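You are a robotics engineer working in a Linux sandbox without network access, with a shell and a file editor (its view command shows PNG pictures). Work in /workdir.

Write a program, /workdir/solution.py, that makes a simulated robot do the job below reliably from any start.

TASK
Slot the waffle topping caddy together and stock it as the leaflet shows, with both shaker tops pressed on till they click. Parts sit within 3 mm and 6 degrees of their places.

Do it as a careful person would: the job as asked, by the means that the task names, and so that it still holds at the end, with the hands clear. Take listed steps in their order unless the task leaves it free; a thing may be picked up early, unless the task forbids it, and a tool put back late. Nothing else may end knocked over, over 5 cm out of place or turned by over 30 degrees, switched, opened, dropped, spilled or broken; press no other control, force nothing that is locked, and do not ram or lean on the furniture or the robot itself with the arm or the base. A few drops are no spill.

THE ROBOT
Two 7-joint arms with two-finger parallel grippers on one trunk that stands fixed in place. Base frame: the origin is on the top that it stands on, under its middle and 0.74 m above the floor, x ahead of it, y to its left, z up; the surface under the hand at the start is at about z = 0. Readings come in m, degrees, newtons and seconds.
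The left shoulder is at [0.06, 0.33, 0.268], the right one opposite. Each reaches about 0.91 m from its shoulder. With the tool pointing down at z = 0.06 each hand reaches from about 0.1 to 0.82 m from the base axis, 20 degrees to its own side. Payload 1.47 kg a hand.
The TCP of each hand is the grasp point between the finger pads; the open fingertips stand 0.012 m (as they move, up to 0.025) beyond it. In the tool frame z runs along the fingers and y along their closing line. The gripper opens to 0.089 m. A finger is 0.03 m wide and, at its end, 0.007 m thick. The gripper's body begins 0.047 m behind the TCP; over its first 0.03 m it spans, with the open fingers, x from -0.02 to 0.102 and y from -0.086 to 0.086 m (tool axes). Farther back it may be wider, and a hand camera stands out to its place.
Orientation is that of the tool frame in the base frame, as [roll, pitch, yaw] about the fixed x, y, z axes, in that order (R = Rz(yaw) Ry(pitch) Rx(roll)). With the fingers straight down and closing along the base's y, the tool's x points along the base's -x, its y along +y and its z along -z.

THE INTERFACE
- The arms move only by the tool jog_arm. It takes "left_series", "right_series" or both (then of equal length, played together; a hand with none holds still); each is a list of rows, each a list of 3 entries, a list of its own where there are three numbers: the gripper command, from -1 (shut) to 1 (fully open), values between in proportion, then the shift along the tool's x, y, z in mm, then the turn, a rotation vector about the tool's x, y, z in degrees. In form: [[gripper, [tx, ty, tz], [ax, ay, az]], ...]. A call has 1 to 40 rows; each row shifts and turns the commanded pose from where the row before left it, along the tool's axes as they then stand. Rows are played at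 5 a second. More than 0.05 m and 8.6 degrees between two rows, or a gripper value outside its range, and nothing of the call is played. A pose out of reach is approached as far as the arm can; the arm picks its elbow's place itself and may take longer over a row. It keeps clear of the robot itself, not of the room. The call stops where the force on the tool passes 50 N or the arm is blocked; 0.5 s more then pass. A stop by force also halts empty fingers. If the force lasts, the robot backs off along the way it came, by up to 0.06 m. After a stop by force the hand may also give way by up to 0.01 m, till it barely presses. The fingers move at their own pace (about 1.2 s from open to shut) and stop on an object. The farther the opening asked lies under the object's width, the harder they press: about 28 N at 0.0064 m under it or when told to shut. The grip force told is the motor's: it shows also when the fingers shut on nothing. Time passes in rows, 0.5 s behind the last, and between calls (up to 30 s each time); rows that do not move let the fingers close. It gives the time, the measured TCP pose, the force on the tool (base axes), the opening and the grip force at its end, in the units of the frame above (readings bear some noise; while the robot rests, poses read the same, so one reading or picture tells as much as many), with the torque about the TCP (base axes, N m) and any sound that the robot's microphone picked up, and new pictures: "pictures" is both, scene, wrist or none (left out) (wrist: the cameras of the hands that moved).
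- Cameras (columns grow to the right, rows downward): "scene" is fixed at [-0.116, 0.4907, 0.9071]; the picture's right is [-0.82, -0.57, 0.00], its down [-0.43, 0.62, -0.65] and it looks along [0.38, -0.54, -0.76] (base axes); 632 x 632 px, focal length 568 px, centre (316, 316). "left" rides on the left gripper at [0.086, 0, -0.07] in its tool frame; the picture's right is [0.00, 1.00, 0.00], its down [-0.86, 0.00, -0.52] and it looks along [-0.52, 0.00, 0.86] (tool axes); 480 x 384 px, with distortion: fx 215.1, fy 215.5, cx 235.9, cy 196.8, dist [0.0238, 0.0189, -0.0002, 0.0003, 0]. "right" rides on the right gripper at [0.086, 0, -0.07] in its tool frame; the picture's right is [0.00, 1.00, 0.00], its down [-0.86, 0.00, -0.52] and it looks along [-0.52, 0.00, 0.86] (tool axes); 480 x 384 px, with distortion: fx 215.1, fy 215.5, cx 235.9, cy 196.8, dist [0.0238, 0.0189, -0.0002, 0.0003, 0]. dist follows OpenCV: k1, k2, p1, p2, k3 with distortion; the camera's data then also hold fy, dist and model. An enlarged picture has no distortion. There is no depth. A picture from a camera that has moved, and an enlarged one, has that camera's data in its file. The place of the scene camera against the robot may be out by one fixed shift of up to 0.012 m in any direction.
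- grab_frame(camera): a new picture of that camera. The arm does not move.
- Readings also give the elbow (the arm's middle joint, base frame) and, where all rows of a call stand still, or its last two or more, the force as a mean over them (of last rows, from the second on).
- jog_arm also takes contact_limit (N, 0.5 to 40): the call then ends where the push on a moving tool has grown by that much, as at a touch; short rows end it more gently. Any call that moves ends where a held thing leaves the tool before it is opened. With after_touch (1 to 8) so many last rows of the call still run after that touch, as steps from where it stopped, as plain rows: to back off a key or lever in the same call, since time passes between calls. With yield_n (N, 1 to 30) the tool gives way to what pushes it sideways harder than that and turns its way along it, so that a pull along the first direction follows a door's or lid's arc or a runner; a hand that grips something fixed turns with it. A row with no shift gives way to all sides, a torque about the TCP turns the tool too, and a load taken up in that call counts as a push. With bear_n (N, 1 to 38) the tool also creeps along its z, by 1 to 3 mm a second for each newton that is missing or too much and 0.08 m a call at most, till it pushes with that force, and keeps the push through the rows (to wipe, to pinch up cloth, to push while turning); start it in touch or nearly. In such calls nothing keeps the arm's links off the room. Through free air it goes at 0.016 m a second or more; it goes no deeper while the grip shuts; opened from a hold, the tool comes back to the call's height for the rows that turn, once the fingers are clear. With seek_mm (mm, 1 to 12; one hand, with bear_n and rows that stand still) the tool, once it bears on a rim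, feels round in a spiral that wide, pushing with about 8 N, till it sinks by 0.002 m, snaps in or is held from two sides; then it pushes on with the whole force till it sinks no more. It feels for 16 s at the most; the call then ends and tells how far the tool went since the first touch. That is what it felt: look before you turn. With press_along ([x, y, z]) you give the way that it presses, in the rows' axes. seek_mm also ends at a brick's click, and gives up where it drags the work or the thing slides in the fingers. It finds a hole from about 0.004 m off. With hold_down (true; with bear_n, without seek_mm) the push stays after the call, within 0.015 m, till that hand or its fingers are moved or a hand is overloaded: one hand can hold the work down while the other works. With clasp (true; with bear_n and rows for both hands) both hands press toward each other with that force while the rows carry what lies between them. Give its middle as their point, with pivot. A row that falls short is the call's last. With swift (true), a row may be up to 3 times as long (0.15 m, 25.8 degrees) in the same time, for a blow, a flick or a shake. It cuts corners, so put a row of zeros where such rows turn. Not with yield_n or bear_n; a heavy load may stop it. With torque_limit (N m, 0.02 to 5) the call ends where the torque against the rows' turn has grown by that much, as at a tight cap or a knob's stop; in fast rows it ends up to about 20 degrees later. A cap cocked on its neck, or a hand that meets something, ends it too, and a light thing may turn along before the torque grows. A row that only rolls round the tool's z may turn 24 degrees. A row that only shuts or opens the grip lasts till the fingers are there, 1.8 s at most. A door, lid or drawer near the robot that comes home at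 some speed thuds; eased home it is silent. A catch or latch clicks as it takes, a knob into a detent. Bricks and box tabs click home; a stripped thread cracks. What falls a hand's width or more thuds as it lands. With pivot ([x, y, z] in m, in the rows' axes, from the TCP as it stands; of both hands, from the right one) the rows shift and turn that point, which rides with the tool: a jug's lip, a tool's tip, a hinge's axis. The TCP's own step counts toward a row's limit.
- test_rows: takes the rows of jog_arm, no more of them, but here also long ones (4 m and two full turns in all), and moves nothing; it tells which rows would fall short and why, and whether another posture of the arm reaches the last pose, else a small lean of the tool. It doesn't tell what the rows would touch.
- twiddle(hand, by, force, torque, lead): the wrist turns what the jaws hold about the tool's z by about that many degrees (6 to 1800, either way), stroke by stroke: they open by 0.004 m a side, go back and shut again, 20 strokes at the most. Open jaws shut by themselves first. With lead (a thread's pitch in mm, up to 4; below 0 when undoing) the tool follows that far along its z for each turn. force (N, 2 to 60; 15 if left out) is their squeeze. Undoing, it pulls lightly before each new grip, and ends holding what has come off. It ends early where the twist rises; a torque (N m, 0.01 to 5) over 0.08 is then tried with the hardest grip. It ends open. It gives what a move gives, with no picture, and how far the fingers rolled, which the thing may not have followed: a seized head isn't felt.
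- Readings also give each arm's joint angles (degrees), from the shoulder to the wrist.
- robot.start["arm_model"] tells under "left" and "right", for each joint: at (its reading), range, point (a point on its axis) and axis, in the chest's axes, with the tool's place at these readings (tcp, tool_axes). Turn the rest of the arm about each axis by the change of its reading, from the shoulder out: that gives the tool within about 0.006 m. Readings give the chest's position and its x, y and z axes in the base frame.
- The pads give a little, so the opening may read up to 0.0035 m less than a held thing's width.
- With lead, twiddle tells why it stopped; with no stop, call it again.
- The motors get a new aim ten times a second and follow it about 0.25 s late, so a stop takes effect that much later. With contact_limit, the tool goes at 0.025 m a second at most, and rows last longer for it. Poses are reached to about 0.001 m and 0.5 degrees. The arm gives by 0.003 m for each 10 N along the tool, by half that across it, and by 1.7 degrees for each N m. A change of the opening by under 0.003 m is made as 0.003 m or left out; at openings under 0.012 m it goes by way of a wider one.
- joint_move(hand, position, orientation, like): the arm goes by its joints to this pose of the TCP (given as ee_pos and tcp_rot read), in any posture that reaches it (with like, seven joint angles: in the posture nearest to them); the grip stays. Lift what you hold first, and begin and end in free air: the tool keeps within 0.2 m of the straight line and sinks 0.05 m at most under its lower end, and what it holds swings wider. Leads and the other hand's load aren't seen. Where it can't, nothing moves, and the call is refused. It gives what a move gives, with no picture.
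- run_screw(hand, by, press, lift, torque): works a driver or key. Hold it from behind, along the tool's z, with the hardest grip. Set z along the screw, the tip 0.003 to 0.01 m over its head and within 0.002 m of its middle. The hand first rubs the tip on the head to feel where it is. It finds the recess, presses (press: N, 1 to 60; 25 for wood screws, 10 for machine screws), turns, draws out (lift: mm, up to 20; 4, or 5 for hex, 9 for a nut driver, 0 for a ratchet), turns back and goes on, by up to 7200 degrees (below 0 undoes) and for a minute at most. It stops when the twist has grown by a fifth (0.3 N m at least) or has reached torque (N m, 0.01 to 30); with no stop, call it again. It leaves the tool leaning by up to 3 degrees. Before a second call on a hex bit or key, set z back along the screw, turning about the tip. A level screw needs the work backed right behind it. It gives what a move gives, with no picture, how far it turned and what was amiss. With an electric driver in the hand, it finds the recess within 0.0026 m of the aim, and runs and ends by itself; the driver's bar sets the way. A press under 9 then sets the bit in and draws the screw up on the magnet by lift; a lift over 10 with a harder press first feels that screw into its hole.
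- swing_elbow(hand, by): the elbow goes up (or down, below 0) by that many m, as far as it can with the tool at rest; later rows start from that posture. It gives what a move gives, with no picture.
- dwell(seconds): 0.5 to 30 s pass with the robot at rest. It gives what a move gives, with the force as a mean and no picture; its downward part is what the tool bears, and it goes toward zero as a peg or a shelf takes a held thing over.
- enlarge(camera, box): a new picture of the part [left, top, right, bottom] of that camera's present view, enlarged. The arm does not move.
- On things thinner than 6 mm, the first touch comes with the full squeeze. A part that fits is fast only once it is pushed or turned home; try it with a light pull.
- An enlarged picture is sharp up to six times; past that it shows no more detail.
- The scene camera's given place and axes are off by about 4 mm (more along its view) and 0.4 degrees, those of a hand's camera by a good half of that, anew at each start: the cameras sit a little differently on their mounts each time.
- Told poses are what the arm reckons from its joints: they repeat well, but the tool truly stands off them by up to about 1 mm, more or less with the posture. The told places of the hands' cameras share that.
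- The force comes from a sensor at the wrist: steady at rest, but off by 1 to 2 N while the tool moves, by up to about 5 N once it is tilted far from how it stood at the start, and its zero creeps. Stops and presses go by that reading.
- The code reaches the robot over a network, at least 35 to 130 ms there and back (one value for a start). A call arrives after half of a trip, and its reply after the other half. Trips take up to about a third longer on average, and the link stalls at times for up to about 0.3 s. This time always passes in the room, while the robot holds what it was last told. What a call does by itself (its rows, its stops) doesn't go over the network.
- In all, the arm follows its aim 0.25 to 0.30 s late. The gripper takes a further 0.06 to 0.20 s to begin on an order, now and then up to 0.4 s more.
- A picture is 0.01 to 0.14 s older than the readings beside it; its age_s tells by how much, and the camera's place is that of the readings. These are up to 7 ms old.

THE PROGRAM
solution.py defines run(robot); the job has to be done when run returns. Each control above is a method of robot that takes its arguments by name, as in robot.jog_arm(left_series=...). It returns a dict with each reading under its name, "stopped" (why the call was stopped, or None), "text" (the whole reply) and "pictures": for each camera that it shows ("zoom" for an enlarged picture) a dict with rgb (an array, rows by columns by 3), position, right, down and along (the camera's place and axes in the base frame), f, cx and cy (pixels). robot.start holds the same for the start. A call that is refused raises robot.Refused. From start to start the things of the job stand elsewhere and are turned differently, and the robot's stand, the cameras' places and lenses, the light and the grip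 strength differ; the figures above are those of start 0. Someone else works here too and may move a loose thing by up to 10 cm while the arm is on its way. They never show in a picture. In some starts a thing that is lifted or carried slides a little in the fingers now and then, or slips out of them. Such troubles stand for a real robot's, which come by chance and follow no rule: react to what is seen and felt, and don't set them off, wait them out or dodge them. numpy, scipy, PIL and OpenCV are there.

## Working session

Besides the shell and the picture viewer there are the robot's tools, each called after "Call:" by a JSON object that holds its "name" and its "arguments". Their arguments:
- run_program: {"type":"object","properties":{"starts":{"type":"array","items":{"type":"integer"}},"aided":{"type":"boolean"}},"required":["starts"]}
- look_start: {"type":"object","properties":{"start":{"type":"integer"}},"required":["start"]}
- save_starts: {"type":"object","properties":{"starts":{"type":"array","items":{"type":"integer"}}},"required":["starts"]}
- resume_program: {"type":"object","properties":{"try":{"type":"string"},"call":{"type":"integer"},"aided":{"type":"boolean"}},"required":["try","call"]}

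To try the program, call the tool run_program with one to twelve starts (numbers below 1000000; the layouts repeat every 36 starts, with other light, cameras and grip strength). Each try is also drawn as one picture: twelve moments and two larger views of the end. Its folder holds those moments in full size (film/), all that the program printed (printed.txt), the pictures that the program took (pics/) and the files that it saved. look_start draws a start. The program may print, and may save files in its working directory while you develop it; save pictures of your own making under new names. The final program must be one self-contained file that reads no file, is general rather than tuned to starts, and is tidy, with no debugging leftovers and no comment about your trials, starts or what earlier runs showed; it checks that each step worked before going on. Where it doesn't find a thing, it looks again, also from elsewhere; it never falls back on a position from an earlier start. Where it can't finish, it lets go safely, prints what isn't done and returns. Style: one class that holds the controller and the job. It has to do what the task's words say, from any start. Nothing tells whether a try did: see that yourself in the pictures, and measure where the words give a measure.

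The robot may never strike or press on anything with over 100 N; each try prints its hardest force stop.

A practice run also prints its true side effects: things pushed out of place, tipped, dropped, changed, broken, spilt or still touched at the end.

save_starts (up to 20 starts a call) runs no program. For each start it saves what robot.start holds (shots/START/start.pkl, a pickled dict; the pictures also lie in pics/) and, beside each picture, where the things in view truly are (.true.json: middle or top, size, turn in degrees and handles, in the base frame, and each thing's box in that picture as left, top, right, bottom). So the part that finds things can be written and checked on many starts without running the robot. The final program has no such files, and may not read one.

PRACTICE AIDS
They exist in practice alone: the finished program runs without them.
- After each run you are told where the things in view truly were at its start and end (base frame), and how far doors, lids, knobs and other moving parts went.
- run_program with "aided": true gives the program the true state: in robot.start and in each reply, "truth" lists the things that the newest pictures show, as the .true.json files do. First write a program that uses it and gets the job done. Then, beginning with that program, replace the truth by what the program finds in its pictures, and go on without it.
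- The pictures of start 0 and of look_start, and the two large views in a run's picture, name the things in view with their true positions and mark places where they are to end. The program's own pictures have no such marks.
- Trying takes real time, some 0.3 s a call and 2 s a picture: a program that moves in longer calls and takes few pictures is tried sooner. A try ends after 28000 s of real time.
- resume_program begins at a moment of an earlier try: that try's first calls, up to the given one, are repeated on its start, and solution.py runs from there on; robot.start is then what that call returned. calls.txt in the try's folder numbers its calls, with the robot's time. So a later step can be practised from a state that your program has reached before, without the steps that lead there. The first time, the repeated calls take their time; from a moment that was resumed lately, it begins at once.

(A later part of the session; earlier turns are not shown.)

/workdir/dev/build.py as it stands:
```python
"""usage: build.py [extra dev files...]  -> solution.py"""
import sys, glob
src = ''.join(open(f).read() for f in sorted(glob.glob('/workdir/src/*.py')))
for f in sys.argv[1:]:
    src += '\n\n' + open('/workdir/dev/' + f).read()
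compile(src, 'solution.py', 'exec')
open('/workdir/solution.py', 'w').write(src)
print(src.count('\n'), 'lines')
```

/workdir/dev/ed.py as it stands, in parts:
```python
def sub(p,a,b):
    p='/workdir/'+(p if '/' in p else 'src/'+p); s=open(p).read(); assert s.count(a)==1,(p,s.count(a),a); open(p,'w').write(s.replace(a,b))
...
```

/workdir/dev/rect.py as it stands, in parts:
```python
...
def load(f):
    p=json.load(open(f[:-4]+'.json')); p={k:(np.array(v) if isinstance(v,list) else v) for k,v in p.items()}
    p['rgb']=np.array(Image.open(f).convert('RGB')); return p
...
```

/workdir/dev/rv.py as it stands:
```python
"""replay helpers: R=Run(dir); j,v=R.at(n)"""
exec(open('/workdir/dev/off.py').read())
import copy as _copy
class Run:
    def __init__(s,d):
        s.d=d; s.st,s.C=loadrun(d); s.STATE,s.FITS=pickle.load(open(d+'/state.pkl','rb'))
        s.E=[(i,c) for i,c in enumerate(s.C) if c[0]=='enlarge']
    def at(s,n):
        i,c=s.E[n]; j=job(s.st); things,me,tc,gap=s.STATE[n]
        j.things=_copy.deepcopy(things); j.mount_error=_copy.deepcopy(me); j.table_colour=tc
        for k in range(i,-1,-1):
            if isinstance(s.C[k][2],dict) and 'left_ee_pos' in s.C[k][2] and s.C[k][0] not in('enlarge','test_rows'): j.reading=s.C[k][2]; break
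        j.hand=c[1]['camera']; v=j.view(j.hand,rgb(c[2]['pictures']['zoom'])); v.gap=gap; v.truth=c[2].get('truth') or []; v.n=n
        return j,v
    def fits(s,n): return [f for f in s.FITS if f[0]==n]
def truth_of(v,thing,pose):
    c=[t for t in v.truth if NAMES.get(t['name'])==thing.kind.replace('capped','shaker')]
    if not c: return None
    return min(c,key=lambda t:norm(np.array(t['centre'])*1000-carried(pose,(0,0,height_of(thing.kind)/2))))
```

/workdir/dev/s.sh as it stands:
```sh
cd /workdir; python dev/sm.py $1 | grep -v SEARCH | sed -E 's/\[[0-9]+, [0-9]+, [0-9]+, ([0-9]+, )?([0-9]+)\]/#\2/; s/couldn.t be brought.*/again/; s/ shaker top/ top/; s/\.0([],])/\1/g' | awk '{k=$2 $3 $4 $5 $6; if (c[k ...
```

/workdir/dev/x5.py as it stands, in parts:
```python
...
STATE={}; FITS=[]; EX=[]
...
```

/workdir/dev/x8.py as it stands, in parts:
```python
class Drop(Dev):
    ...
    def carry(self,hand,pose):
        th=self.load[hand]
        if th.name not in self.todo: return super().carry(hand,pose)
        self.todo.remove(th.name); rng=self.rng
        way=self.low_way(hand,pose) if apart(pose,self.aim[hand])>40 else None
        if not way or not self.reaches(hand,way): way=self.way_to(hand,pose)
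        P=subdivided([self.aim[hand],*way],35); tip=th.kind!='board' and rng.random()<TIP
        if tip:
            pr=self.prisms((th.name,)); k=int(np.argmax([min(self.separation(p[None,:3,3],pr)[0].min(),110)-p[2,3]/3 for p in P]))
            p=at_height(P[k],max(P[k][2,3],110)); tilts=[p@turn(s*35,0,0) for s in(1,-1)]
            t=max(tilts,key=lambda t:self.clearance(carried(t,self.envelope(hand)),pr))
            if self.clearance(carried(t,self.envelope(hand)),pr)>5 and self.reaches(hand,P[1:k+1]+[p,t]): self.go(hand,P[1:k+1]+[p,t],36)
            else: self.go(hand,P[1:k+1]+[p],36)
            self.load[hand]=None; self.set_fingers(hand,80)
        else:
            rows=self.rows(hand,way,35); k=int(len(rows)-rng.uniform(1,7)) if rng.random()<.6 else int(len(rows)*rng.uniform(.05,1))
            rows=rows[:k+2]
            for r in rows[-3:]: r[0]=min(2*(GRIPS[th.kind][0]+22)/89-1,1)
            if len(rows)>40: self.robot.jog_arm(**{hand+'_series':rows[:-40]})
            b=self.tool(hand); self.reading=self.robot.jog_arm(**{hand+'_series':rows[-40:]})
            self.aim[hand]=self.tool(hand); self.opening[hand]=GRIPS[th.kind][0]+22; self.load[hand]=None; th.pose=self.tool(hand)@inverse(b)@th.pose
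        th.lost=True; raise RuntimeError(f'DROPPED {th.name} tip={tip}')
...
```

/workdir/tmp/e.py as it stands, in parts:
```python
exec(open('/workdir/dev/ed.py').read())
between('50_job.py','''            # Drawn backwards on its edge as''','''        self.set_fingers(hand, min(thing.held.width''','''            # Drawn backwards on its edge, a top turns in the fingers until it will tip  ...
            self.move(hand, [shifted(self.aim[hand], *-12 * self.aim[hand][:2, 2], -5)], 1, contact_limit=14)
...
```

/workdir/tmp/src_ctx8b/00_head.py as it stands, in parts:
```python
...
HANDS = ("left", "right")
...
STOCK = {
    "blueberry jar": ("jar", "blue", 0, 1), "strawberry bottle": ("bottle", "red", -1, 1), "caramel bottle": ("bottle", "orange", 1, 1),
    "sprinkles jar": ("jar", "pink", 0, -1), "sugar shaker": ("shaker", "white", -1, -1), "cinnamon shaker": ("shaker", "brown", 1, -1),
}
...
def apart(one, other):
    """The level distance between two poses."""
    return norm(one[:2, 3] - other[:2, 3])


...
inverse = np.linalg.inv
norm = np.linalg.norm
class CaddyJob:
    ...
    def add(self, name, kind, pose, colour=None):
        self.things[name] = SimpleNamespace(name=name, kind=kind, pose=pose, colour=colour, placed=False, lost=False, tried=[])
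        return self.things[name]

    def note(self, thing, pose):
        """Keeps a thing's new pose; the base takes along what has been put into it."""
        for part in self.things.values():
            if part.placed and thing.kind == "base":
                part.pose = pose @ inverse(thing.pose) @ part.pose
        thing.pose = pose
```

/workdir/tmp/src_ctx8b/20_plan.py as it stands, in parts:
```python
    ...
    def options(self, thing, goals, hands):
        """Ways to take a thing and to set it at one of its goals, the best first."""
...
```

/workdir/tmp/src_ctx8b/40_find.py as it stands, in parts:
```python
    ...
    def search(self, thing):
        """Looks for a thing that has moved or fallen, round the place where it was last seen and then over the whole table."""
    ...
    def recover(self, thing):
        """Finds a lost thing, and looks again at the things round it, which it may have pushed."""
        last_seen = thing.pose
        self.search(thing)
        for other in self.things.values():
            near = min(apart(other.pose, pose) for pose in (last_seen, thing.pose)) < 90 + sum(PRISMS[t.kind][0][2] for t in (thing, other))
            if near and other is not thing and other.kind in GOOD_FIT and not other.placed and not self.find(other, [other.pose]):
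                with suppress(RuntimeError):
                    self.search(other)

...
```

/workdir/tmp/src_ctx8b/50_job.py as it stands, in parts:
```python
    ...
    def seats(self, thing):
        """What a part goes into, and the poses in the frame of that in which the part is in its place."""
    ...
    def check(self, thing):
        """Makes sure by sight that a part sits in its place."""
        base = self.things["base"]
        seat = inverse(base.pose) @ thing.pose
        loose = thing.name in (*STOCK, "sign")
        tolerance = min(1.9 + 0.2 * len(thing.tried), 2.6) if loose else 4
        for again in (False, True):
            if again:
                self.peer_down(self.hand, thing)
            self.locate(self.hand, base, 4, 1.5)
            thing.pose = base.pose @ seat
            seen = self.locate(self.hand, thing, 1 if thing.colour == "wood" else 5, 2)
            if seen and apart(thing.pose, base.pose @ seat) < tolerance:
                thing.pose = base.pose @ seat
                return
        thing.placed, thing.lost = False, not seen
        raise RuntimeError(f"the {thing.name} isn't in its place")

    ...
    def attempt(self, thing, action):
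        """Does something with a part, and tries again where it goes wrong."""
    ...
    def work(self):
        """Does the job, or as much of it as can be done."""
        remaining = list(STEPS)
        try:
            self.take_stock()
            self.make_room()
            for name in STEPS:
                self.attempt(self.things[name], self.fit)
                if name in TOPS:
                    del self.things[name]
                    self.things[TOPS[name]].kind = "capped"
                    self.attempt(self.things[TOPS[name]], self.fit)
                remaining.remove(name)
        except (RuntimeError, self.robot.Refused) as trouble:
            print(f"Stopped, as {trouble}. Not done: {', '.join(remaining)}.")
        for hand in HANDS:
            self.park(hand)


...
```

Call:
{"name": "run_program", "arguments": {"starts": [104,105,106,107,108,109,110,111,112,113], "aided": true}}

```text
start 104: the program ran to its end; ended at 952 s after 630 calls; force stops 0; side effects: none; picture: runs/039_start104/film.png
truly, at the start (base frame, m): cross divider middle [0.231, 0.248, 0.028], turned -57.0 degrees; cross divider middle [0.277, 0.278, 0.028], turned -57.0 degrees; handle board middle [0.323, 0.308, 0.072], turned -57.0 degrees; toppings sign middle [0.479, 0.259, 0.022], turned 129.0 degrees; sugar shaker middle [0.37, -0.501, 0.043], turned 19.0 degrees; cinnamon shaker middle [0.212, -0.261, 0.043], turned 36.0 degrees; strawberry sauce bottle middle [0.395, -0.257, 0.065], turned -108.0 degrees; caramel sauce bottle middle [0.5, 0.008, 0.065], turned -83.0 degrees; sprinkles jar middle [0.242, -0.475, 0.044], turned -120.0 degrees; blueberry jar middle [0.173, -0.126, 0.044], turned -134.0 degrees; shaker top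 middle [0.414, 0.01, 0.009], turned -72.0 degrees; shaker top middle [0.505, -0.438, 0.009], turned -44.0 degrees; leaflet middle [0.652, -0.288, 0.133], turned -84.0 degrees; caddy base middle [0.292, -0.043, 0.024], turned -84.0 degrees; divider rest middle [0.277, 0.278, 0.011], turned -57.0 degrees
truly, at the end (base frame, m): cross divider middle [0.29, -0.01, 0.031], turned 6.0 degrees; cross divider middle [0.296, -0.076, 0.031], turned -174.0 degrees; handle board middle [0.292, -0.043, 0.075], turned -84.0 degrees; toppings sign middle [0.293, -0.042, 0.15], turned 96.0 degrees; sugar shaker middle [0.255, 0.02, 0.051], turned -125.0 degrees; cinnamon shaker middle [0.268, -0.111, 0.051], turned -124.0 degrees; strawberry sauce bottle middle [0.317, 0.026, 0.073], turned -118.0 degrees; caramel sauce bottle middle [0.329, -0.104, 0.073], turned -33.0 degrees; sprinkles jar middle [0.262, -0.045, 0.052], turned 129.0 degrees; blueberry jar middle [0.324, -0.04, 0.052], turned 51.0 degrees; shaker top middle [0.268, -0.111, 0.092], turned 173.0 degrees; shaker top middle [0.255, 0.02, 0.092], turned -153.0 degrees

start 105: the program ran to its end; ended at 824 s after 558 calls; force stops 0; side effects: none; picture: runs/039_start105/film.png
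truly, at the start (base frame, m): cross divider middle [0.213, 0.214, 0.028], turned -56.0 degrees; cross divider middle [0.259, 0.245, 0.028], turned -56.0 degrees; handle board middle [0.304, 0.276, 0.072], turned -56.0 degrees; toppings sign middle [0.174, -0.041, 0.022], turned -47.0 degrees; sugar shaker middle [0.443, 0.062, 0.043], turned -75.0 degrees; cinnamon shaker middle [0.27, -0.193, 0.043], turned -99.0 degrees; strawberry sauce bottle middle [0.461, -0.34, 0.065], turned -19.0 degrees; caramel sauce bottle middle [0.416, -0.098, 0.065], turned 42.0 degrees; sprinkles jar middle [0.473, -0.436, 0.044], turned 82.0 degrees; blueberry jar middle [0.434, -0.204, 0.044], turned 166.0 degrees; shaker top middle [0.36, -0.277, 0.009], turned 111.0 degrees; shaker top middle [0.241, -0.389, 0.009], turned 75.0 degrees; caddy base middle [0.288, 0.001, 0.024], turned -83.0 degrees; leaflet middle [0.653, -0.237, 0.133], turned -83.0 degrees; divider rest middle [0.259, 0.245, 0.011], turned -56.0 degrees
truly, at the end (base frame, m): cross divider middle [0.285, 0.034, 0.031], turned 7.0 degrees; cross divider middle [0.293, -0.031, 0.031], turned 7.0 degrees; handle board middle [0.289, 0.0, 0.075], turned -83.0 degrees; toppings sign middle [0.289, 0.002, 0.15], turned -83.0 degrees; sugar shaker middle [0.25, 0.062, 0.051], turned 67.0 degrees; cinnamon shaker middle [0.267, -0.066, 0.051], turned 164.0 degrees; strawberry sauce bottle middle [0.312, 0.069, 0.073], turned 48.0 degrees; caramel sauce bottle middle [0.328, -0.059, 0.073], turned 64.0 degrees; sprinkles jar middle [0.257, -0.003, 0.052], turned -46.0 degrees; blueberry jar middle [0.32, 0.005, 0.052], turned -158.0 degrees; shaker top middle [0.25, 0.062, 0.092], turned -106.0 degrees; shaker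 top middle [0.267, -0.066, 0.092], turned -83.0 degrees

start 106: the program ran to its end; ended at 820 s after 555 calls; force stops 0; side effects: none; picture: runs/039_start106/film.png
truly, at the start (base frame, m): cross divider middle [0.184, -0.143, 0.028], turned -119.0 degrees; cross divider middle [0.232, -0.169, 0.028], turned -119.0 degrees; handle board middle [0.28, -0.195, 0.072], turned -119.0 degrees; toppings sign middle [0.167, -0.457, 0.022], turned -27.0 degrees; sugar shaker middle [0.391, -0.591, 0.043], turned 44.0 degrees; cinnamon shaker middle [0.504, -0.348, 0.043], turned -159.0 degrees; strawberry sauce bottle middle [0.477, -0.428, 0.065], turned -70.0 degrees; caramel sauce bottle middle [0.189, -0.551, 0.065], turned -114.0 degrees; sprinkles jar middle [0.441, -0.846, 0.044], turned 93.0 degrees; blueberry jar middle [0.411, -0.674, 0.044], turned 48.0 degrees; shaker top middle [0.192, -0.38, 0.009], turned -10.0 degrees; shaker top middle [0.269, -0.687, 0.009], turned -128.0 degrees; divider rest middle [0.232, -0.169, 0.011], turned -119.0 degrees; scrap tray middle [0.38, 0.158, 0.015], turned -86.0 degrees; thumb nut middle [0.217, 0.192, 0.008], turned -86.0 degrees
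truly, at the end (base frame, m): cross divider middle [0.309, -0.38, 0.031], turned -176.0 degrees; cross divider middle [0.314, -0.446, 0.031], turned -176.0 degrees; handle board middle [0.312, -0.413, 0.075], turned 94.0 degrees; toppings sign middle [0.312, -0.412, 0.15], turned 94.0 degrees; sugar shaker middle [0.277, -0.351, 0.051], turned -87.0 degrees; cinnamon shaker middle [0.286, -0.481, 0.051], turned 25.0 degrees; strawberry sauce bottle middle [0.338, -0.346, 0.073], turned -111.0 degrees; caramel sauce bottle middle [0.347, -0.477, 0.073], turned 11.0 degrees; sprinkles jar middle [0.28, -0.416, 0.052], turned -23.0 degrees; blueberry jar middle [0.344, -0.411, 0.052], turned 127.0 degrees; shaker top middle [0.286, -0.481, 0.092], turned -159.0 degrees; shaker top middle [0.277, -0.351, 0.092], turned 86.0 degrees

start 107: the program ran to its end; ended at 873 s after 572 calls; force stops 0; side effects: none; picture: runs/039_start107/film.png
truly, at the start (base frame, m): cross divider middle [0.295, 0.256, 0.028], turned -61.0 degrees; cross divider middle [0.344, 0.282, 0.028], turned -61.0 degrees; handle board middle [0.392, 0.309, 0.072], turned -61.0 degrees; toppings sign middle [0.159, 0.059, 0.022], turned 126.0 degrees; sugar shaker middle [0.403, 0.088, 0.043], turned 166.0 degrees; cinnamon shaker middle [0.166, -0.025, 0.043], turned 11.0 degrees; strawberry sauce bottle middle [0.273, -0.271, 0.065], turned 63.0 degrees; caramel sauce bottle middle [0.296, -0.142, 0.065], turned -64.0 degrees; sprinkles jar middle [0.414, -0.323, 0.044], turned 169.0 degrees; blueberry jar middle [0.051, -0.212, 0.044], turned 171.0 degrees; shaker top middle [0.39, -0.167, 0.009], turned -9.0 degrees; shaker top middle [0.105, -0.127,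 0.009], turned 47.0 degrees; leaflet middle [0.589, -0.256, 0.133], turned -96.0 degrees; caddy base middle [0.285, 0.043, 0.024], turned -95.0 degrees; divider rest middle [0.344, 0.282, 0.011], turned -61.0 degrees
truly, at the end (base frame, m): cross divider middle [0.289, 0.076, 0.031], turned -5.0 degrees; cross divider middle [0.283, 0.011, 0.031], turned -6.0 degrees; handle board middle [0.285, 0.043, 0.075], turned -96.0 degrees; toppings sign middle [0.286, 0.044, 0.15], turned 84.0 degrees; sugar shaker middle [0.26, 0.112, 0.051], turned -19.0 degrees; cinnamon shaker middle [0.249, -0.017, 0.051], turned -159.0 degrees; strawberry sauce bottle middle [0.323, 0.105, 0.073], turned 133.0 degrees; caramel sauce bottle middle [0.31, -0.024, 0.073], turned 5.0 degrees; sprinkles jar middle [0.254, 0.047, 0.052], turned -77.0 degrees; blueberry jar middle [0.317, 0.04, 0.052], turned 120.0 degrees; shaker top middle [0.249, -0.017, 0.092], turned -10.0 degrees; shaker top middle [0.26, 0.112, 0.092], turned -93.0 degrees

start 108: the program ran to its end; ended at 907 s after 647 calls; force stops 0; side effects: none; picture: runs/039_start108/film.png
truly, at the start (base frame, m): cross divider middle [0.408, 0.213, 0.028], turned -67.0 degrees; cross divider middle [0.459, 0.235, 0.028], turned -67.0 degrees; handle board middle [0.509, 0.256, 0.072], turned -67.0 degrees; toppings sign middle [0.221, 0.202, 0.022], turned 80.0 degrees; sugar shaker middle [0.411, -0.317, 0.043], turned -29.0 degrees; cinnamon shaker middle [0.344, -0.169, 0.043], turned 159.0 degrees; strawberry sauce bottle middle [0.142, -0.195, 0.065], turned 1.0 degrees; caramel sauce bottle middle [0.3, -0.275, 0.065], turned -114.0 degrees; sprinkles jar middle [0.201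, -0.283, 0.044], turned -165.0 degrees; blueberry jar middle [0.161, -0.016, 0.044], turned -93.0 degrees; shaker top middle [0.409, 0.058, 0.009], turned -13.0 degrees; shaker top middle [0.432, -0.14, 0.009], turned 33.0 degrees; divider rest middle [0.459, 0.235, 0.011], turned -67.0 degrees; caddy base middle [0.289, 0.014, 0.024], turned -93.0 degrees; leaflet middle [0.6, -0.309, 0.133], turned -94.0 degrees; scrap tray middle [0.433, 0.571, 0.015], turned -93.0 degrees
truly, at the end (base frame, m): cross divider middle [0.292, 0.046, 0.031], turned -4.0 degrees; cross divider middle [0.288, -0.019, 0.031], turned -3.0 degrees; handle board middle [0.29, 0.013, 0.075], turned -94.0 degrees; toppings sign middle [0.29, 0.013, 0.15], turned 86.0 degrees; sugar shaker middle [0.263, 0.081, 0.051], turned 103.0 degrees; cinnamon shaker middle [0.254, -0.049, 0.051], turned -83.0 degrees; strawberry sauce bottle middle [0.324, 0.077, 0.073], turned -16.0 degrees; caramel sauce bottle middle [0.319, -0.052, 0.073], turned -148.0 degrees; sprinkles jar middle [0.26, 0.016, 0.052], turned -3.0 degrees; blueberry jar middle [0.322, 0.012, 0.052], turned -50.0 degrees; shaker top middle [0.254, -0.049, 0.092], turned -139.0 degrees; shaker top middle [0.263, 0.081, 0.092], turned -108.0 degrees

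start 109: the program ran to its end; ended at 825 s after 561 calls; force stops 0; side effects: none; picture: runs/039_start109/film.png
truly, at the start (base frame, m): cross divider middle [0.146, -0.027, 0.028], turned -87.0 degrees; cross divider middle [0.201, -0.024, 0.028], turned -87.0 degrees; handle board middle [0.256, -0.021, 0.072], turned -87.0 degrees; toppings sign middle [0.447, -0.266, 0.022], turned 27.0 degrees; sugar shaker middle [0.53, -0.72, 0.043], turned -23.0 degrees; cinnamon shaker middle [0.39, -0.465, 0.043], turned -96.0 degrees; strawberry sauce bottle middle [0.286, -0.694, 0.065], turned -106.0 degrees; caramel sauce bottle middle [0.415, -0.54, 0.065], turned 41.0 degrees; sprinkles jar middle [0.318, -0.787, 0.044], turned 149.0 degrees; blueberry jar middle [0.492, -0.611, 0.044], turned -77.0 degrees; shaker top middle [0.081, -0.539, 0.009], turned -113.0 degrees; shaker top middle [0.065, -0.426, 0.009], turned 146.0 degrees; divider rest middle [0.201, -0.024, 0.011], turned -87.0 degrees; caddy base middle [0.316, -0.316, 0.024], turned -84.0 degrees; scrap tray middle [0.367, 0.258, 0.015], turned -84.0 degrees
truly, at the end (base frame, m): cross divider middle [0.314, -0.283, 0.031], turned -174.0 degrees; cross divider middle [0.32, -0.348, 0.031], turned -174.0 degrees; handle board middle [0.317, -0.316, 0.075], turned 96.0 degrees; toppings sign middle [0.318, -0.315, 0.15], turned -84.0 degrees; sugar shaker middle [0.28, -0.254, 0.051], turned -31.0 degrees; cinnamon shaker middle [0.293, -0.384, 0.051], turned 149.0 degrees; strawberry sauce bottle middle [0.341, -0.248, 0.073], turned -40.0 degrees; caramel sauce bottle middle [0.355, -0.377, 0.073], turned 122.0 degrees; sprinkles jar middle [0.285, -0.319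, 0.052], turned 35.0 degrees; blueberry jar middle [0.348, -0.313, 0.052], turned -26.0 degrees; shaker top middle [0.293, -0.384, 0.092], turned -167.0 degrees; shaker top middle [0.28, -0.254, 0.092], turned 47.0 degrees

start 110: the program ran to its end; ended at 894 s after 635 calls; force stops 0; side effects: none; picture: runs/039_start110/film.png
truly, at the start (base frame, m): cross divider middle [0.258, 0.465, 0.028], turned -73.0 degrees; cross divider middle [0.311, 0.481, 0.028], turned -73.0 degrees; handle board middle [0.364, 0.497, 0.072], turned -73.0 degrees; toppings sign middle [0.508, 0.396, 0.022], turned -130.0 degrees; sugar shaker middle [0.086, -0.063, 0.043], turned 97.0 degrees; cinnamon shaker middle [0.484, 0.256, 0.043], turned 34.0 degrees; strawberry sauce bottle middle [0.169, -0.012, 0.065], turned -107.0 degrees; caramel sauce bottle middle [0.087, -0.22, 0.065], turned -145.0 degrees; sprinkles jar middle [0.322, -0.002, 0.044], turned -141.0 degrees; blueberry jar middle [0.384, -0.206, 0.044], turned -90.0 degrees; shaker top middle [0.385, 0.135, 0.009], turned -131.0 degrees; shaker top middle [0.336, -0.094, 0.009], turned 31.0 degrees; divider rest middle [0.311, 0.481, 0.011], turned -73.0 degrees; leaflet middle [0.578, -0.101, 0.133], turned -94.0 degrees; scrap tray middle [0.419, 0.758, 0.015], turned -94.0 degrees; caddy base middle [0.266, 0.203, 0.024], turned -94.0 degrees
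truly, at the end (base frame, m): cross divider middle [0.27, 0.236, 0.031], turned 175.0 degrees; cross divider middle [0.264, 0.171, 0.031], turned 176.0 degrees; handle board middle [0.267, 0.203, 0.075], turned 86.0 degrees; toppings sign middle [0.267, 0.203, 0.15], turned 86.0 degrees; sugar shaker middle [0.241, 0.272, 0.051], turned -12.0 degrees; cinnamon shaker middle [0.231, 0.141, 0.051], turned -136.0 degrees; strawberry sauce bottle middle [0.303, 0.265, 0.073], turned -127.0 degrees; caramel sauce bottle middle [0.293, 0.135, 0.073], turned 164.0 degrees; sprinkles jar middle [0.234, 0.206, 0.052], turned -24.0 degrees; blueberry jar middle [0.299, 0.2, 0.052], turned -34.0 degrees; shaker top middle [0.231, 0.141, 0.092], turned 102.0 degrees; shaker top middle [0.241, 0.272, 0.092], turned 161.0 degrees

start 111: the program ran to its end; ended at 876 s after 611 calls; force stops 0; side effects: none; picture: runs/039_start111/film.png
truly, at the start (base frame, m): cross divider middle [0.215, 0.431, 0.028], turned -108.0 degrees; cross divider middle [0.267, 0.414, 0.028], turned -108.0 degrees; handle board middle [0.32, 0.397, 0.072], turned -108.0 degrees; toppings sign middle [0.148, 0.12, 0.022], turned -90.0 degrees; sugar shaker middle [0.421, 0.076, 0.043], turned 172.0 degrees; strawberry sauce bottle middle [0.392, -0.106, 0.065], turned -84.0 degrees; caramel sauce bottle middle [0.434, -0.353, 0.065], turned -47.0 degrees; sprinkles jar middle [0.428, -0.193, 0.044], turned 29.0 degrees; blueberry jar middle [0.411, 0.182, 0.044], turned 155.0 degrees; shaker top middle [0.056, -0.09, 0.009], turned 167.0 degrees; shaker top middle [0.322, -0.244, 0.009], turned -91.0 degrees; leaflet middle [0.599, -0.188, 0.133], turned -92.0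 degrees; caddy base middle [0.273, 0.101, 0.024], turned -92.0 degrees; divider rest middle [0.267, 0.414, 0.011], turned -108.0 degrees; scrap tray middle [0.398, 0.663, 0.015], turned -92.0 degrees
truly, at the end (base frame, m): cross divider middle [0.276, 0.133, 0.031], turned 178.0 degrees; cross divider middle [0.274, 0.068, 0.031], turned 178.0 degrees; handle board middle [0.275, 0.1, 0.075], turned 88.0 degrees; toppings sign middle [0.275, 0.1, 0.15], turned -91.0 degrees; sugar shaker middle [0.245, 0.166, 0.051], turned -25.0 degrees; cinnamon shaker middle [0.242, 0.035, 0.051], turned 11.0 degrees; strawberry sauce bottle middle [0.307, 0.165, 0.073], turned -32.0 degrees; caramel sauce bottle middle [0.304, 0.036, 0.073], turned -94.0 degrees; sprinkles jar middle [0.242, 0.102, 0.052], turned -62.0 degrees; blueberry jar middle [0.308, 0.1, 0.052], turned -173.0 degrees; shaker top middle [0.245, 0.166, 0.092], turned 91.0 degrees; shaker top middle [0.242, 0.035, 0.092], turned 177.0 degrees

start 112: the program ran to its end; ended at 905 s after 641 calls; force stops 0; side effects: none; picture: runs/039_start112/film.png
truly, at the start (base frame, m): cross divider middle [0.34, 0.315, 0.028], turned -74.0 degrees; cross divider middle [0.393, 0.33, 0.028], turned -74.0 degrees; handle board middle [0.446, 0.346, 0.072], turned -74.0 degrees; toppings sign middle [0.192, 0.214, 0.022], turned -112.0 degrees; sugar shaker middle [0.379, -0.165, 0.043], turned 22.0 degrees; cinnamon shaker middle [0.182, -0.182, 0.043], turned 112.0 degrees; strawberry sauce bottle middle [0.377, -0.248, 0.065], turned 157.0 degrees; caramel sauce bottle middle [0.368, -0.35, 0.065], turned 50.0 degrees; sprinkles jar middle [0.28, -0.268, 0.044], turned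 -106.0 degrees; blueberry jar middle [0.496, 0.072, 0.044], turned -18.0 degrees; shaker top middle [0.261, -0.168, 0.009], turned 105.0 degrees; shaker top middle [0.103, -0.157, 0.009], turned -91.0 degrees; divider rest middle [0.393, 0.33, 0.011], turned -74.0 degrees; scrap tray middle [0.425, 0.586, 0.015], turned -91.0 degrees; caddy base middle [0.301, 0.024, 0.024], turned -91.0 degrees; leaflet middle [0.628, -0.264, 0.133], turned -91.0 degrees
truly, at the end (base frame, m): cross divider middle [0.302, 0.057, 0.031], turned -1.0 degrees; cross divider middle [0.301, -0.008, 0.031], turned -1.0 degrees; handle board middle [0.301, 0.024, 0.075], turned -91.0 degrees; toppings sign middle [0.302, 0.025, 0.15], turned -91.0 degrees; sugar shaker middle [0.272, 0.09, 0.051], turned 143.0 degrees; cinnamon shaker middle [0.268, -0.041, 0.051], turned 5.0 degrees; strawberry sauce bottle middle [0.333, 0.088, 0.073], turned 96.0 degrees; caramel sauce bottle middle [0.331, -0.041, 0.073], turned 79.0 degrees; sprinkles jar middle [0.269, 0.025, 0.052], turned 55.0 degrees; blueberry jar middle [0.333, 0.023, 0.052], turned -91.0 degrees; shaker top middle [0.268, -0.041, 0.092], turned 29.0 degrees; shaker top middle [0.272, 0.09, 0.092], turned 133.0 degrees

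start 113: the program ran to its end; ended at 852 s after 572 calls; force stops 0; side effects: none; picture: runs/039_start113/film.png
truly, at the start (base frame, m): cross divider middle [0.434, 0.118, 0.028], turned -46.0 degrees; cross divider middle [0.473, 0.156, 0.028], turned -46.0 degrees; handle board middle [0.512, 0.195, 0.072], turned -46.0 degrees; toppings sign middle [0.112, -0.071, 0.022], turned -46.0 degrees; sugar shaker middle [0.093, -0.193, 0.043], turned -101.0 degrees; strawberry sauce bottle middle [0.498, -0.467, 0.065], turned 25.0 degrees; caramel sauce bottle middle [0.448, -0.065, 0.065], turned 5.0 degrees; sprinkles jar middle [0.269, -0.404, 0.044], turned 77.0 degrees; blueberry jar middle [0.498, -0.227, 0.044], turned -84.0 degrees; shaker top middle [0.41, -0.248, 0.009], turned -46.0 degrees; shaker top middle [0.322, -0.3, 0.009], turned 91.0 degrees; leaflet middle [0.668, -0.351, 0.133], turned -85.0 degrees; caddy base middle [0.31, -0.103, 0.024], turned -85.0 degrees; divider rest middle [0.473, 0.156, 0.011], turned -46.0 degrees
truly, at the end (base frame, m): cross divider middle [0.307, -0.07, 0.031], turned -175.0 degrees; cross divider middle [0.313, -0.136, 0.031], turned 6.0 degrees; handle board middle [0.31, -0.103, 0.075], turned -85.0 degrees; toppings sign middle [0.311, -0.103, 0.15], turned 95.0 degrees; sugar shaker middle [0.273, -0.041, 0.051], turned 55.0 degrees; cinnamon shaker middle [0.286, -0.169, 0.051], turned 142.0 degrees; strawberry sauce bottle middle [0.336, -0.035, 0.073], turned 91.0 degrees; caramel sauce bottle middle [0.348, -0.164, 0.073], turned -5.0 degrees; sprinkles jar middle [0.278, -0.105, 0.052], turned -128.0 degrees; blueberry jar middle [0.342, -0.099, 0.052], turned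 147.0 degrees; shaker top middle [0.286, -0.169, 0.092], turned 140.0 degrees; shaker top middle [0.273, -0.041, 0.092], turned -113.0 degrees
```

```bash
cd /workdir; bash dev/s.sh 039 | grep -v EXAMINE | cut -c1-190 | head -50
```

```text
== 039_start104 done 14 taps 0 944 s ['1843']
   484 TROUBLE the caramel bottle has slid in the right hand
   756 TROUBLE the first top slipped out of the right hand
   cros -0.6,0.5 z8 | cros 0.6,-0.5 z8 | hand -0.1,-1.0 z8 | topp -1,0.1 z128 | suga -1.6,0.1 z8 | cinn 0,-0.7 z8 | stra -1.1,-0.2 z8 | cara -0.6,-1.9 z8 | spri -1.3,0.3 z8 | blue 0.3,-0.2 z
== 039_start105 done 14 taps 0 816 s ['1671']
   cros -0.7,0.1 z8 | cros -0.3,0.1 z8 | hand 1,-0.1 z8 | topp -1,0.1 z128 | suga -0.3,0.0 z8 | cinn -1.2,1.3 z8 | stra 0.3,-0.2 z8 | cara -0.7,0.1 z8 | spri 0.1,-0.9 z8 | blue -0.2,-0.0 z8 
== 039_start106 done 14 taps 0 812 s ['1682']
   131 CAL left False [0, 0, 0] [0, 0, 0]
   131 FREE second top
   cros -0.6,0.3 z8 | cros 0.6,0.7 z8 | hand 0.1,1.0 z8 | topp -0.9,1.1 z128 | suga 0.8,1.7 z8 | cinn 1.1,1.6 z8 | stra 0,0.3 z8 | cara 1.4,0.1 z8 | spri 0.8,0.2 z8 | blue 0.3,1.8 z8 | shak 
== 039_start107 done 14 taps 0 864 s ['1684']
   741 TROUBLE the second top has moved
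   cros 0.4,0.2 z8 | cros 0.6,-0.1 z8 | hand 1.1,-0.9 z8 | topp 0,0.0 z128 | suga -0.5,-0.5 z8 | cinn -1,-0.2 z8 | stra 1,0.2 z8 | cara 0.6,-1.5 z8 | spri -0.2,-0.8 z8 | blue 1.3,-0.1 z8 | s
== 039_start108 done 14 taps 0 899 s ['1831']
   631 TROUBLE the cinnamon shaker slipped out of the right hand
   cros 0.4,-0.2 z8 | cros 0.6,0.3 z8 | hand 1,0.1 z8 | topp 1,0.1 z128 | suga 0,-0.3 z8 | cinn 0.4,-0.2 z8 | stra -0.2,-1.8 z8 | cara -1.2,2.2 z8!! | spri 0.1,1.2 z8 | blue -0.2,0.8 z8 | sh
== 039_start109 done 14 taps 0 817 s ['1683']
   127 CAL left False [0, 0, 0] [0, 0, 0]
   127 FREE first top
   cros -0.6,0.5 z8 | cros -0.4,-0.4 z8 | hand 0,0.0 z8 | topp -0.9,1.1 z128 | suga -0.5,1.0 z8 | cinn 0.1,0.3 z8 | stra -0.1,-0.3 z8 | cara -0.4,0.1 z8 | spri -0.4,-0.8 z8 | blue 0.3,-0.2 z
== 039_start110 done 14 taps 1 885 s ['1840']
   cros -0.6,0.7 z8 | cros -0.4,-0.8 z8 | hand 0,0.0 z8 | topp 0,0.0 z128 | suga -2,0.6 z8 | cinn -0.6,-0.3 z8 | stra 0.6,0.3 z8 | cara 1,-0.6 z8 | spri -0.7,-1.8 z8 | blue 0.8,0.8 z8 | shak
== 039_start111 done 14 taps 3 868 s ['1736']
   547 TROUBLE the sprinkles jar has slid in the right hand
   cros 0.5,-0.1 z8 | cros 0.5,0.2 z8 | hand 1,0.0 z8 | topp 1,0.0 z128 | suga 1.1,-1.0 z8 | cinn 2.1,0.6 z8 | stra -0.1,-1.6 z8 | cara -1.1,-0.0 z8 | spri 0.2,-1.7 z8 | blue -0.2,1.7 z8 | s
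== 039_start112 done 14 taps 1 896 s ['1805']
   339 TROUBLE the blueberry jar has moved
   393 TROUBLE the blueberry jar slipped out of the left hand
   cros -0.5,0.4 z8 | cros -0.5,0.6 z8 | hand 0,0.0 z8 | topp -1,1.0 z128 | suga -0.5,1.2 z8 | cinn 0.6,-0.6 z8 | stra 0.5,-0.4 z8 | cara -0.5,-0.2 z8 | spri -0.4,-0.7 z8 | blue 0.4,0.7 z8 |
== 039_start113 done 14 taps 1 844 s ['1726']
   cros -0.6,-0.1 z8 | cros 0.6,0.1 z8 | hand 0,0.0 z8 | topp 0.1,1.0 z128 | suga 0,-0.2 z8 | cinn -1.3,1.6 z8 | stra -0.5,0.5 z8 | cara -0.9,1.2 z8 | spri -0.8,-0.8 z8 | blue -1.2,0.9 z8 | 
```

```bash
cd /workdir && cat dev/sm.py | cut -c1-250; grep -n "caramel" runs/039_start108/log.txt | tail -6 | cut -c1-160
```

```text
"""sm.py RUNPREFIX : compact summary"""
import sys,glob,re,ast,numpy as np
def end(T):
    b=[t for t in T if t['name']=='caddy base']
    if not b: return 'no base'
    b=b[0]; a=np.radians(b['yaw']); Rm=np.array([[np.cos(a),np.sin(a)],[-np.sin(a),np.cos(a)]]); o=[]
    W={'strawberry':[(-65,31.3)],'blueberry':[(0,31.3)],'caramel':[(65,31.3)],'sugar':[(-65,-31.3)],'sprinkles':[(0,-31.3)],'cinnamon':[(65,-31.3)],'shaker':[(-65,-31.3),(65,-31.3)],'cross':[(-32.5,0),(32.5,0)],'handle':[(0,0)],'toppings':[(0,0)]}
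    for t in T:
        k=t['name'].split()[0]
        if k in W:
            p=Rm@(np.array(t['centre'][:2])-b['centre'][:2])*1000; e=min((p-w for w in W[k]),key=np.linalg.norm)
            o.append(f"{k[:4]} {e[0]:.1f},{e[1]:.1f} z{t['foot_top_z'][0]*1000:.0f}"+(f" T{t['tilt']}" if t['tilt'] else '')+('!!' if np.linalg.norm(e)>2.4 else ''))
    return ' | '.join(o)
for d in sorted(glob.glob('/workdir/runs/'+sys.argv[1]+'*')):
    try: L=open(d+'/log.txt').read().split('\n')
    except Exception: print(d,'no log'); continue
    print('==',d.split('/')[-1],'done',sum(' DONE ' in l for l in L),'taps',sum('lower 8.5 3 STOP' in l or 'lower 12 3 STOP' in l for l in L),[l.split()[0] for l in L if l[:1].isdigit()][-1],'s',[l.split()[1] for l in L if l.startswith('WALL')])
    last=None
    for l in L:
        if re.search(r'TROUBLE|FREE|SEARCH|EXAMINE|Stopped|Error|thud|CAL \w+ False',l) and not l.startswith('PRINT Trying'):
            l=l.replace('RuntimeError: ','')
            if l.split(' ',1)[-1]!=last: print('  ',l[:130])
            last=l.split(' ',1)[-1]
        if l.startswith('END'): print('  ',end(ast.literal_eval(l[4:])))
150:461  #96 r see caramel bottle q0.49 d [-6.1, -0.3, 4.7] [-0.0, 3.8, -0.0] err [-2.7, -0.6, 12.6]
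155:478   MISS caramel bottle [0.6, 0.1, -0.7] [0.0, 0.2, -0.1]
157:483  #99 r see caramel bottle q0.49 d [2.1, 0.8, 0.0] [0.0, 0.0, 0.0] err [0.2, -0.1, -0.0]
159:485  #101 r see caramel bottle q0.66 d [1.6, 0.9, 0.0] [0.0, 0.0, -0.0] err [-0.2, -0.0, -0.0]
160:485 DONE caramel bottle
327:END [{'name': 'cross divider', 'centre': [0.292, 0.046, 0.031], 'size': [0.124, 0.006, 0.046], 'yaw': -4.0, 'tilt': 0, 'foot_top_z': [0.008, 0.054]}, {'name
```

```bash
cd /workdir && cat > dev/st.py <<'E'
import sys,glob,ast,re,numpy as np,collections
W={'strawberry':(-65,31.3),'blueberry':(0,31.3),'caramel':(65,31.3),'sugar':(-65,-31.3),'sprinkles':(0,-31.3),'cinnamon':(65,-31.3),'toppings':(0,0)}
E=collections.defaultdict(list); D=[]
for d in sorted(sum((glob.glob('/workdir/runs/'+a+'*') for a in sys.argv[1:]),[])):
    L=open(d+'/log.txt').read().split('\n'); T=ast.literal_eval([l for l in L if l.startswith('END')][0][4:])
    b=[t for t in T if t['name']=='caddy base'][0]; ref=[t for t in T if t['name'] in('caddy base','cross divider','handle board')]
    c=np.mean([t['centre'][:2] for t in ref],0); a=np.radians(b['yaw']+np.mean([(t['yaw']-b['yaw']+45)%90-45 for t in ref])); Rm=np.array([[np.cos(a),np.sin(a)],[-np.sin(a),np.cos(a)]])
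    for t in T:
        k=t['name'].split()[0]
        if k in W:
            e=Rm@(np.array(t['centre'][:2])-c)*1000-W[k]; E[k].append(e)
            l=[l for l in L if ' see '+('sign' if k=='toppings' else k) in l][-1]; s=Rm@np.array(ast.literal_eval(re.search(r' d (\[.*?\])',l).group(1))[:2]); D.append((np.linalg.norm(e-s),d[-3:],k,e.round(1),s.round(1)))
for k,e in E.items():
    e=np.array(e); r=np.sort(np.linalg.norm(e,axis=1)); print(k,e.mean(0).round(2),e.std(0).round(2),r[-4:].round(1))
D.sort(key=lambda x:-x[0]); print('seen vs end rms',np.sqrt(np.mean([d[0]**2 for d in D]))); [print(round(d[0],1),*d[1:]) for d in D[:8]]
E
python dev/st.py 038 039
```

```text
toppings [-0.18  0.3 ] [0.66 0.46] [1.1 1.3 1.3 1.5]
sugar [-0.58  0.02] [0.61 0.73] [1.4 1.6 1.7 1.8]
cinnamon [-0.3   0.25] [1.02 0.81] [1.9 2.  2.  2. ]
strawberry [-0.22 -0.14] [0.82 0.76] [1.7 2.  2.1 2.2]
caramel [-0.31 -0.15] [0.82 0.88] [1.7 1.7 2.2 2.5]
sprinkles [-0.34 -0.55] [0.7  0.81] [1.8 2.  2.  2.6]
blueberry [-0.02  0.59] [0.75 0.65] [1.5 1.6 1.8 1.8]
seen vs end rms 1.5899797233409503
4.4 103 sprinkles [-1.7 -1.9] [1.2 1.3]
3.9 113 cinnamon [-1.5  1.4] [ 1.1 -1.6]
3.7 t97 cinnamon [-1.9  0.7] [ 1.3 -1.2]
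3.7 t98 cinnamon [-1.9 -0.6] [1.7 0.3]
3.6 t97 sprinkles [-1.9  0.5] [ 1.3 -1.1]
3.4 t94 cinnamon [-1.8  0.7] [ 1.2 -0.9]
3.3 110 sprinkles [-0.3 -1.8] [0.1 1.5]
3.2 105 cinnamon [-1.2  1.3] [ 0.6 -1.4]
```

```bash
cd /workdir && python dev/build.py && cat > dev/t24.py <<'E'
exec(open('/workdir/dev/rv.py').read())
for d in ('039_start105','039_start110','039_start106'):
  R=Run('/workdir/runs/'+d); EX,bt=pickle.load(open(R.d+'/ex.pkl','rb'))
  for placed in (False,True):
    n=max(k for k,s in R.STATE.items() if 'sign' in s[0] and s[0]['sign'].placed==placed and (placed or s[0]['sign'].pose[2,3]<1)); j,v=R.at(n); j.bare_table=bt; out=[]
    for name in STOCK:
        th=j.things[name]; a,S=j.seats(th); O=j.options(th,[a.pose@s for s in S],HANDS); out.append((name[:4],len(O),O and (O[0].index,O[0].spin,round(O[0].cost))))
    print(d,placed,out)
E
python dev/t24.py; grep -h -B3 "slipped out\|has slid\|askew" runs/03[89]*/log.txt | grep "move {}\|LOW" | cut -c1-150
```

```text
1761 lines
039_start105 False [('blue', 2, (3, 0, 17)), ('stra', 114, (0, 0, 9)), ('cara', 114, (0, 0, 9)), ('spri', 44, (0, 0, 13)), ('suga', 60, (0, 0, 13)), ('cinn', 60, (0, 0, 13))]
039_start105 True [('blue', 2, (3, 0, 17)), ('stra', 62, (0, 0, 9)), ('cara', 62, (0, 0, 10)), ('spri', 20, (2, 0, 16)), ('suga', 44, (1, 330, 14)), ('cinn', 44, (1, 30, 14))]
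039_start110 False [('blue', 2, (3, 0, 17)), ('stra', 106, (0, 0, 9)), ('cara', 114, (0, 0, 8)), ('spri', 25, (0, 0, 14)), ('suga', 14, (0, 0, 15)), ('cinn', 57, (0, 0, 13))]
039_start110 True [('blue', 2, (3, 0, 17)), ('stra', 56, (0, 0, 10)), ('cara', 62, (0, 0, 9)), ('spri', 10, (2, 0, 18)), ('suga', 0, []), ('cinn', 41, (1, 30, 14))]
039_start106 False [('blue', 1, (3, 0, 17)), ('stra', 62, (0, 0, 9)), ('cara', 57, (0, 0, 9)), ('spri', 10, (0, 0, 17)), ('suga', 26, (1, 330, 24)), ('cinn', 28, (1, 30, 14))]
039_start106 True [('blue', 1, (3, 0, 17)), ('stra', 31, (0, 0, 10)), ('cara', 32, (0, 0, 10)), ('spri', 4, (1, 0, 30)), ('suga', 12, (1, 330, 24)), ('cinn', 20, (1, 30, 14))]
274   move {} [] [0.0, -0.1, 0.3] 104.5 stopped in row 10 (left hand): the held thing left the tool; the commanded pose is now the measured one
562   move {} [] [0.2, 0.6, 0.6] 53.7 stopped in row 5 (right hand): the held thing left the tool; the commanded pose is now the measured one
750   LOW True [27, 27, 27, 12, 12, 12, 12, 12, 12, 12, 12, 12, 12, 12, 12, 12, 14, 30, 42, 42, 42, 14, 18, 18, 18, 13, 12, 12, 12, 28, 28, 28, 13, 22
756   move {} [] [-0.7, 0.8, 3.8] 41.5 stopped in row 20 (right hand): the held thing left the tool; the commanded pose is now the measured one
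631   move {} [] [-1.3, 0.0, -0.1] 150.2 stopped in row 7 (right hand): the held thing left the tool; the commanded pose is now the measured one
388   LOW True [12, 12, 12, 12, 12, 12, 12, 12, 12, 12, 12, 40, 72, 78, 78, 78, 78, 78, 66]
393   move {} [] [0.1, -0.2, -0.6] 146.2 stopped in row 22 (left hand): the held thing left the tool; the commanded pose is now the measured one
```

```bash
cd /workdir && python - <<'E'
exec(open('dev/ed.py').read())
sub('10_motion.py' if 'placed=False' in open('src/10_motion.py').read() else '00_head.py','placed=False, lost=False, tried=[])','placed=False, lost=False, jolted=False, tried=[])')
f='10_motion.py' if 'def note' in open('src/10_motion.py').read() else '00_head.py'
sub(f,'''                part.pose = pose @ inverse(thing.pose) @ part.pose
''','''                part.pose = pose @ inverse(thing.pose) @ part.pose
                part.jolted |= apart(pose, thing.pose) > 6
''')
sub('40_find.py','''            if near and other is not thing and''','''            other.jolted |= near and other.placed
            if near and other is not thing and''')
sub('40_find.py','''        """Finds a lost thing, and looks again at the things round it, which it may have pushed."""''','''        """Finds a lost thing and the things round it, which it may have pushed; those in the caddy are checked later."""''')
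sub('50_job.py','''        tolerance = min(1.9 + 0.2 * len(thing.tried), 2.6) if loose else 4
''','''        tolerance = min(1.9 + 0.2 * len(thing.tried) + 0.4 * thing.jolted, 2.6) if loose else 4
''')
sub('50_job.py','''            if seen and apart(thing.pose, base.pose @ seat) < tolerance:
                thing.pose = base.pose @ seat
                return
''','''            if seen and apart(thing.pose, base.pose @ seat) < tolerance:
                thing.pose, thing.jolted = base.pose @ seat, False
                return
''')
sub('50_job.py','''        for again in (False, True):
            if again:
''','''        for from_above in (thing.jolted, True):
            if from_above:
''')
sub('50_job.py','''                remaining.remove(name)
''','''                for thing in map(self.things.get, STOCK):
                    if thing.jolted:
                        self.attempt(thing, self.fit)
                remaining.remove(name)
''')
E
sed -i 's/^SEED=0; TIP=.*/SEED=3; TIP=0.0; GROUPS=[[5,6],[7,8],[9,10,11]]/; s/if rng.random()<.6 else/if rng.random()<.9 else/' dev/x8.py
python dev/build.py x_rec.py x_aid.py x5.py x8.py; grep -h -A7 "slipped out" runs/039_start1{08,12}/log.txt | cut -c1-150
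```

```text
1896 lines
PRINT Trying again, as the cinnamon shaker slipped out of the right hand.
631 TROUBLE RuntimeError: the cinnamon shaker slipped out of the right hand
634 SEARCH cinnamon shaker
666 EXAMINE cinnamon shaker [130, 131, 132, 133, 134] 7 0.47 slant 0 [155.0, -72.0, 44.0] err [-0.1, 0.0, -0.8]
675  #135 r see base q0.79 d [0.3, -0.2, 0.0] [0.0, 0.0, 0.0] err [0.0, -0.1, -0.0] 0.5
688 CHOOSE cinnamon shaker ('left', 6.0, 120, 'grasp', 0, [255.0, -49.0]) [155.0, -72.0]
688  #136 l see cinnamon shaker q0.55 d [0.5, -0.7, 0.0] [-0.0, -0.0, 0.0] err [-0.7, 0.1, 0.0]
690  #137 l see cinnamon shaker q0.56 d [-0.0, -0.1, -0.0] [0.0, -0.0, -0.0] err [-0.8, 0.0, 0.0]
696  #138 l see cinnamon shaker q0.52 d [-0.8, 0.0, -0.8] [0.0, -0.0, -0.0] err [-1.8, 0.7, 0.8]
--
PRINT Trying again, as the blueberry jar slipped out of the left hand.
393 TROUBLE RuntimeError: the blueberry jar slipped out of the left hand
396 SEARCH blueberry jar
420 EXAMINE blueberry jar [92, 93, 94, 95, 96] 7 0.40 slant 0 [460.0, 34.0, 44.0] err [-0.4, 0.4, -0.3]
427  #97 l see base q0.91 d [-0.6, -0.4, 0.0] [0.0, 0.0, -0.0] err [-0.7, 0.2, -0.0] -0.2
441 CHOOSE blueberry jar ('right', 3.4, 45, 'grasp', 0, [332.0, 24.0]) [460.0, 34.0]
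441  #98 r see blueberry jar q0.44 d [0.6, 0.0, 0.0] [0.0, 0.0, 0.0] err [-0.2, 0.1, 0.5]
444  #99 r see blueberry jar q0.45 d [-0.1, -0.1, -0.0] [0.0, 0.0, 0.0] err [-0.3, 0.1, 0.5]
450  #100 r see blueberry jar q0.53 d [-0.7, -0.2, 0.4] [-0.0, 0.8, -0.0] err [-0.2, 0.1, 0.1]
```

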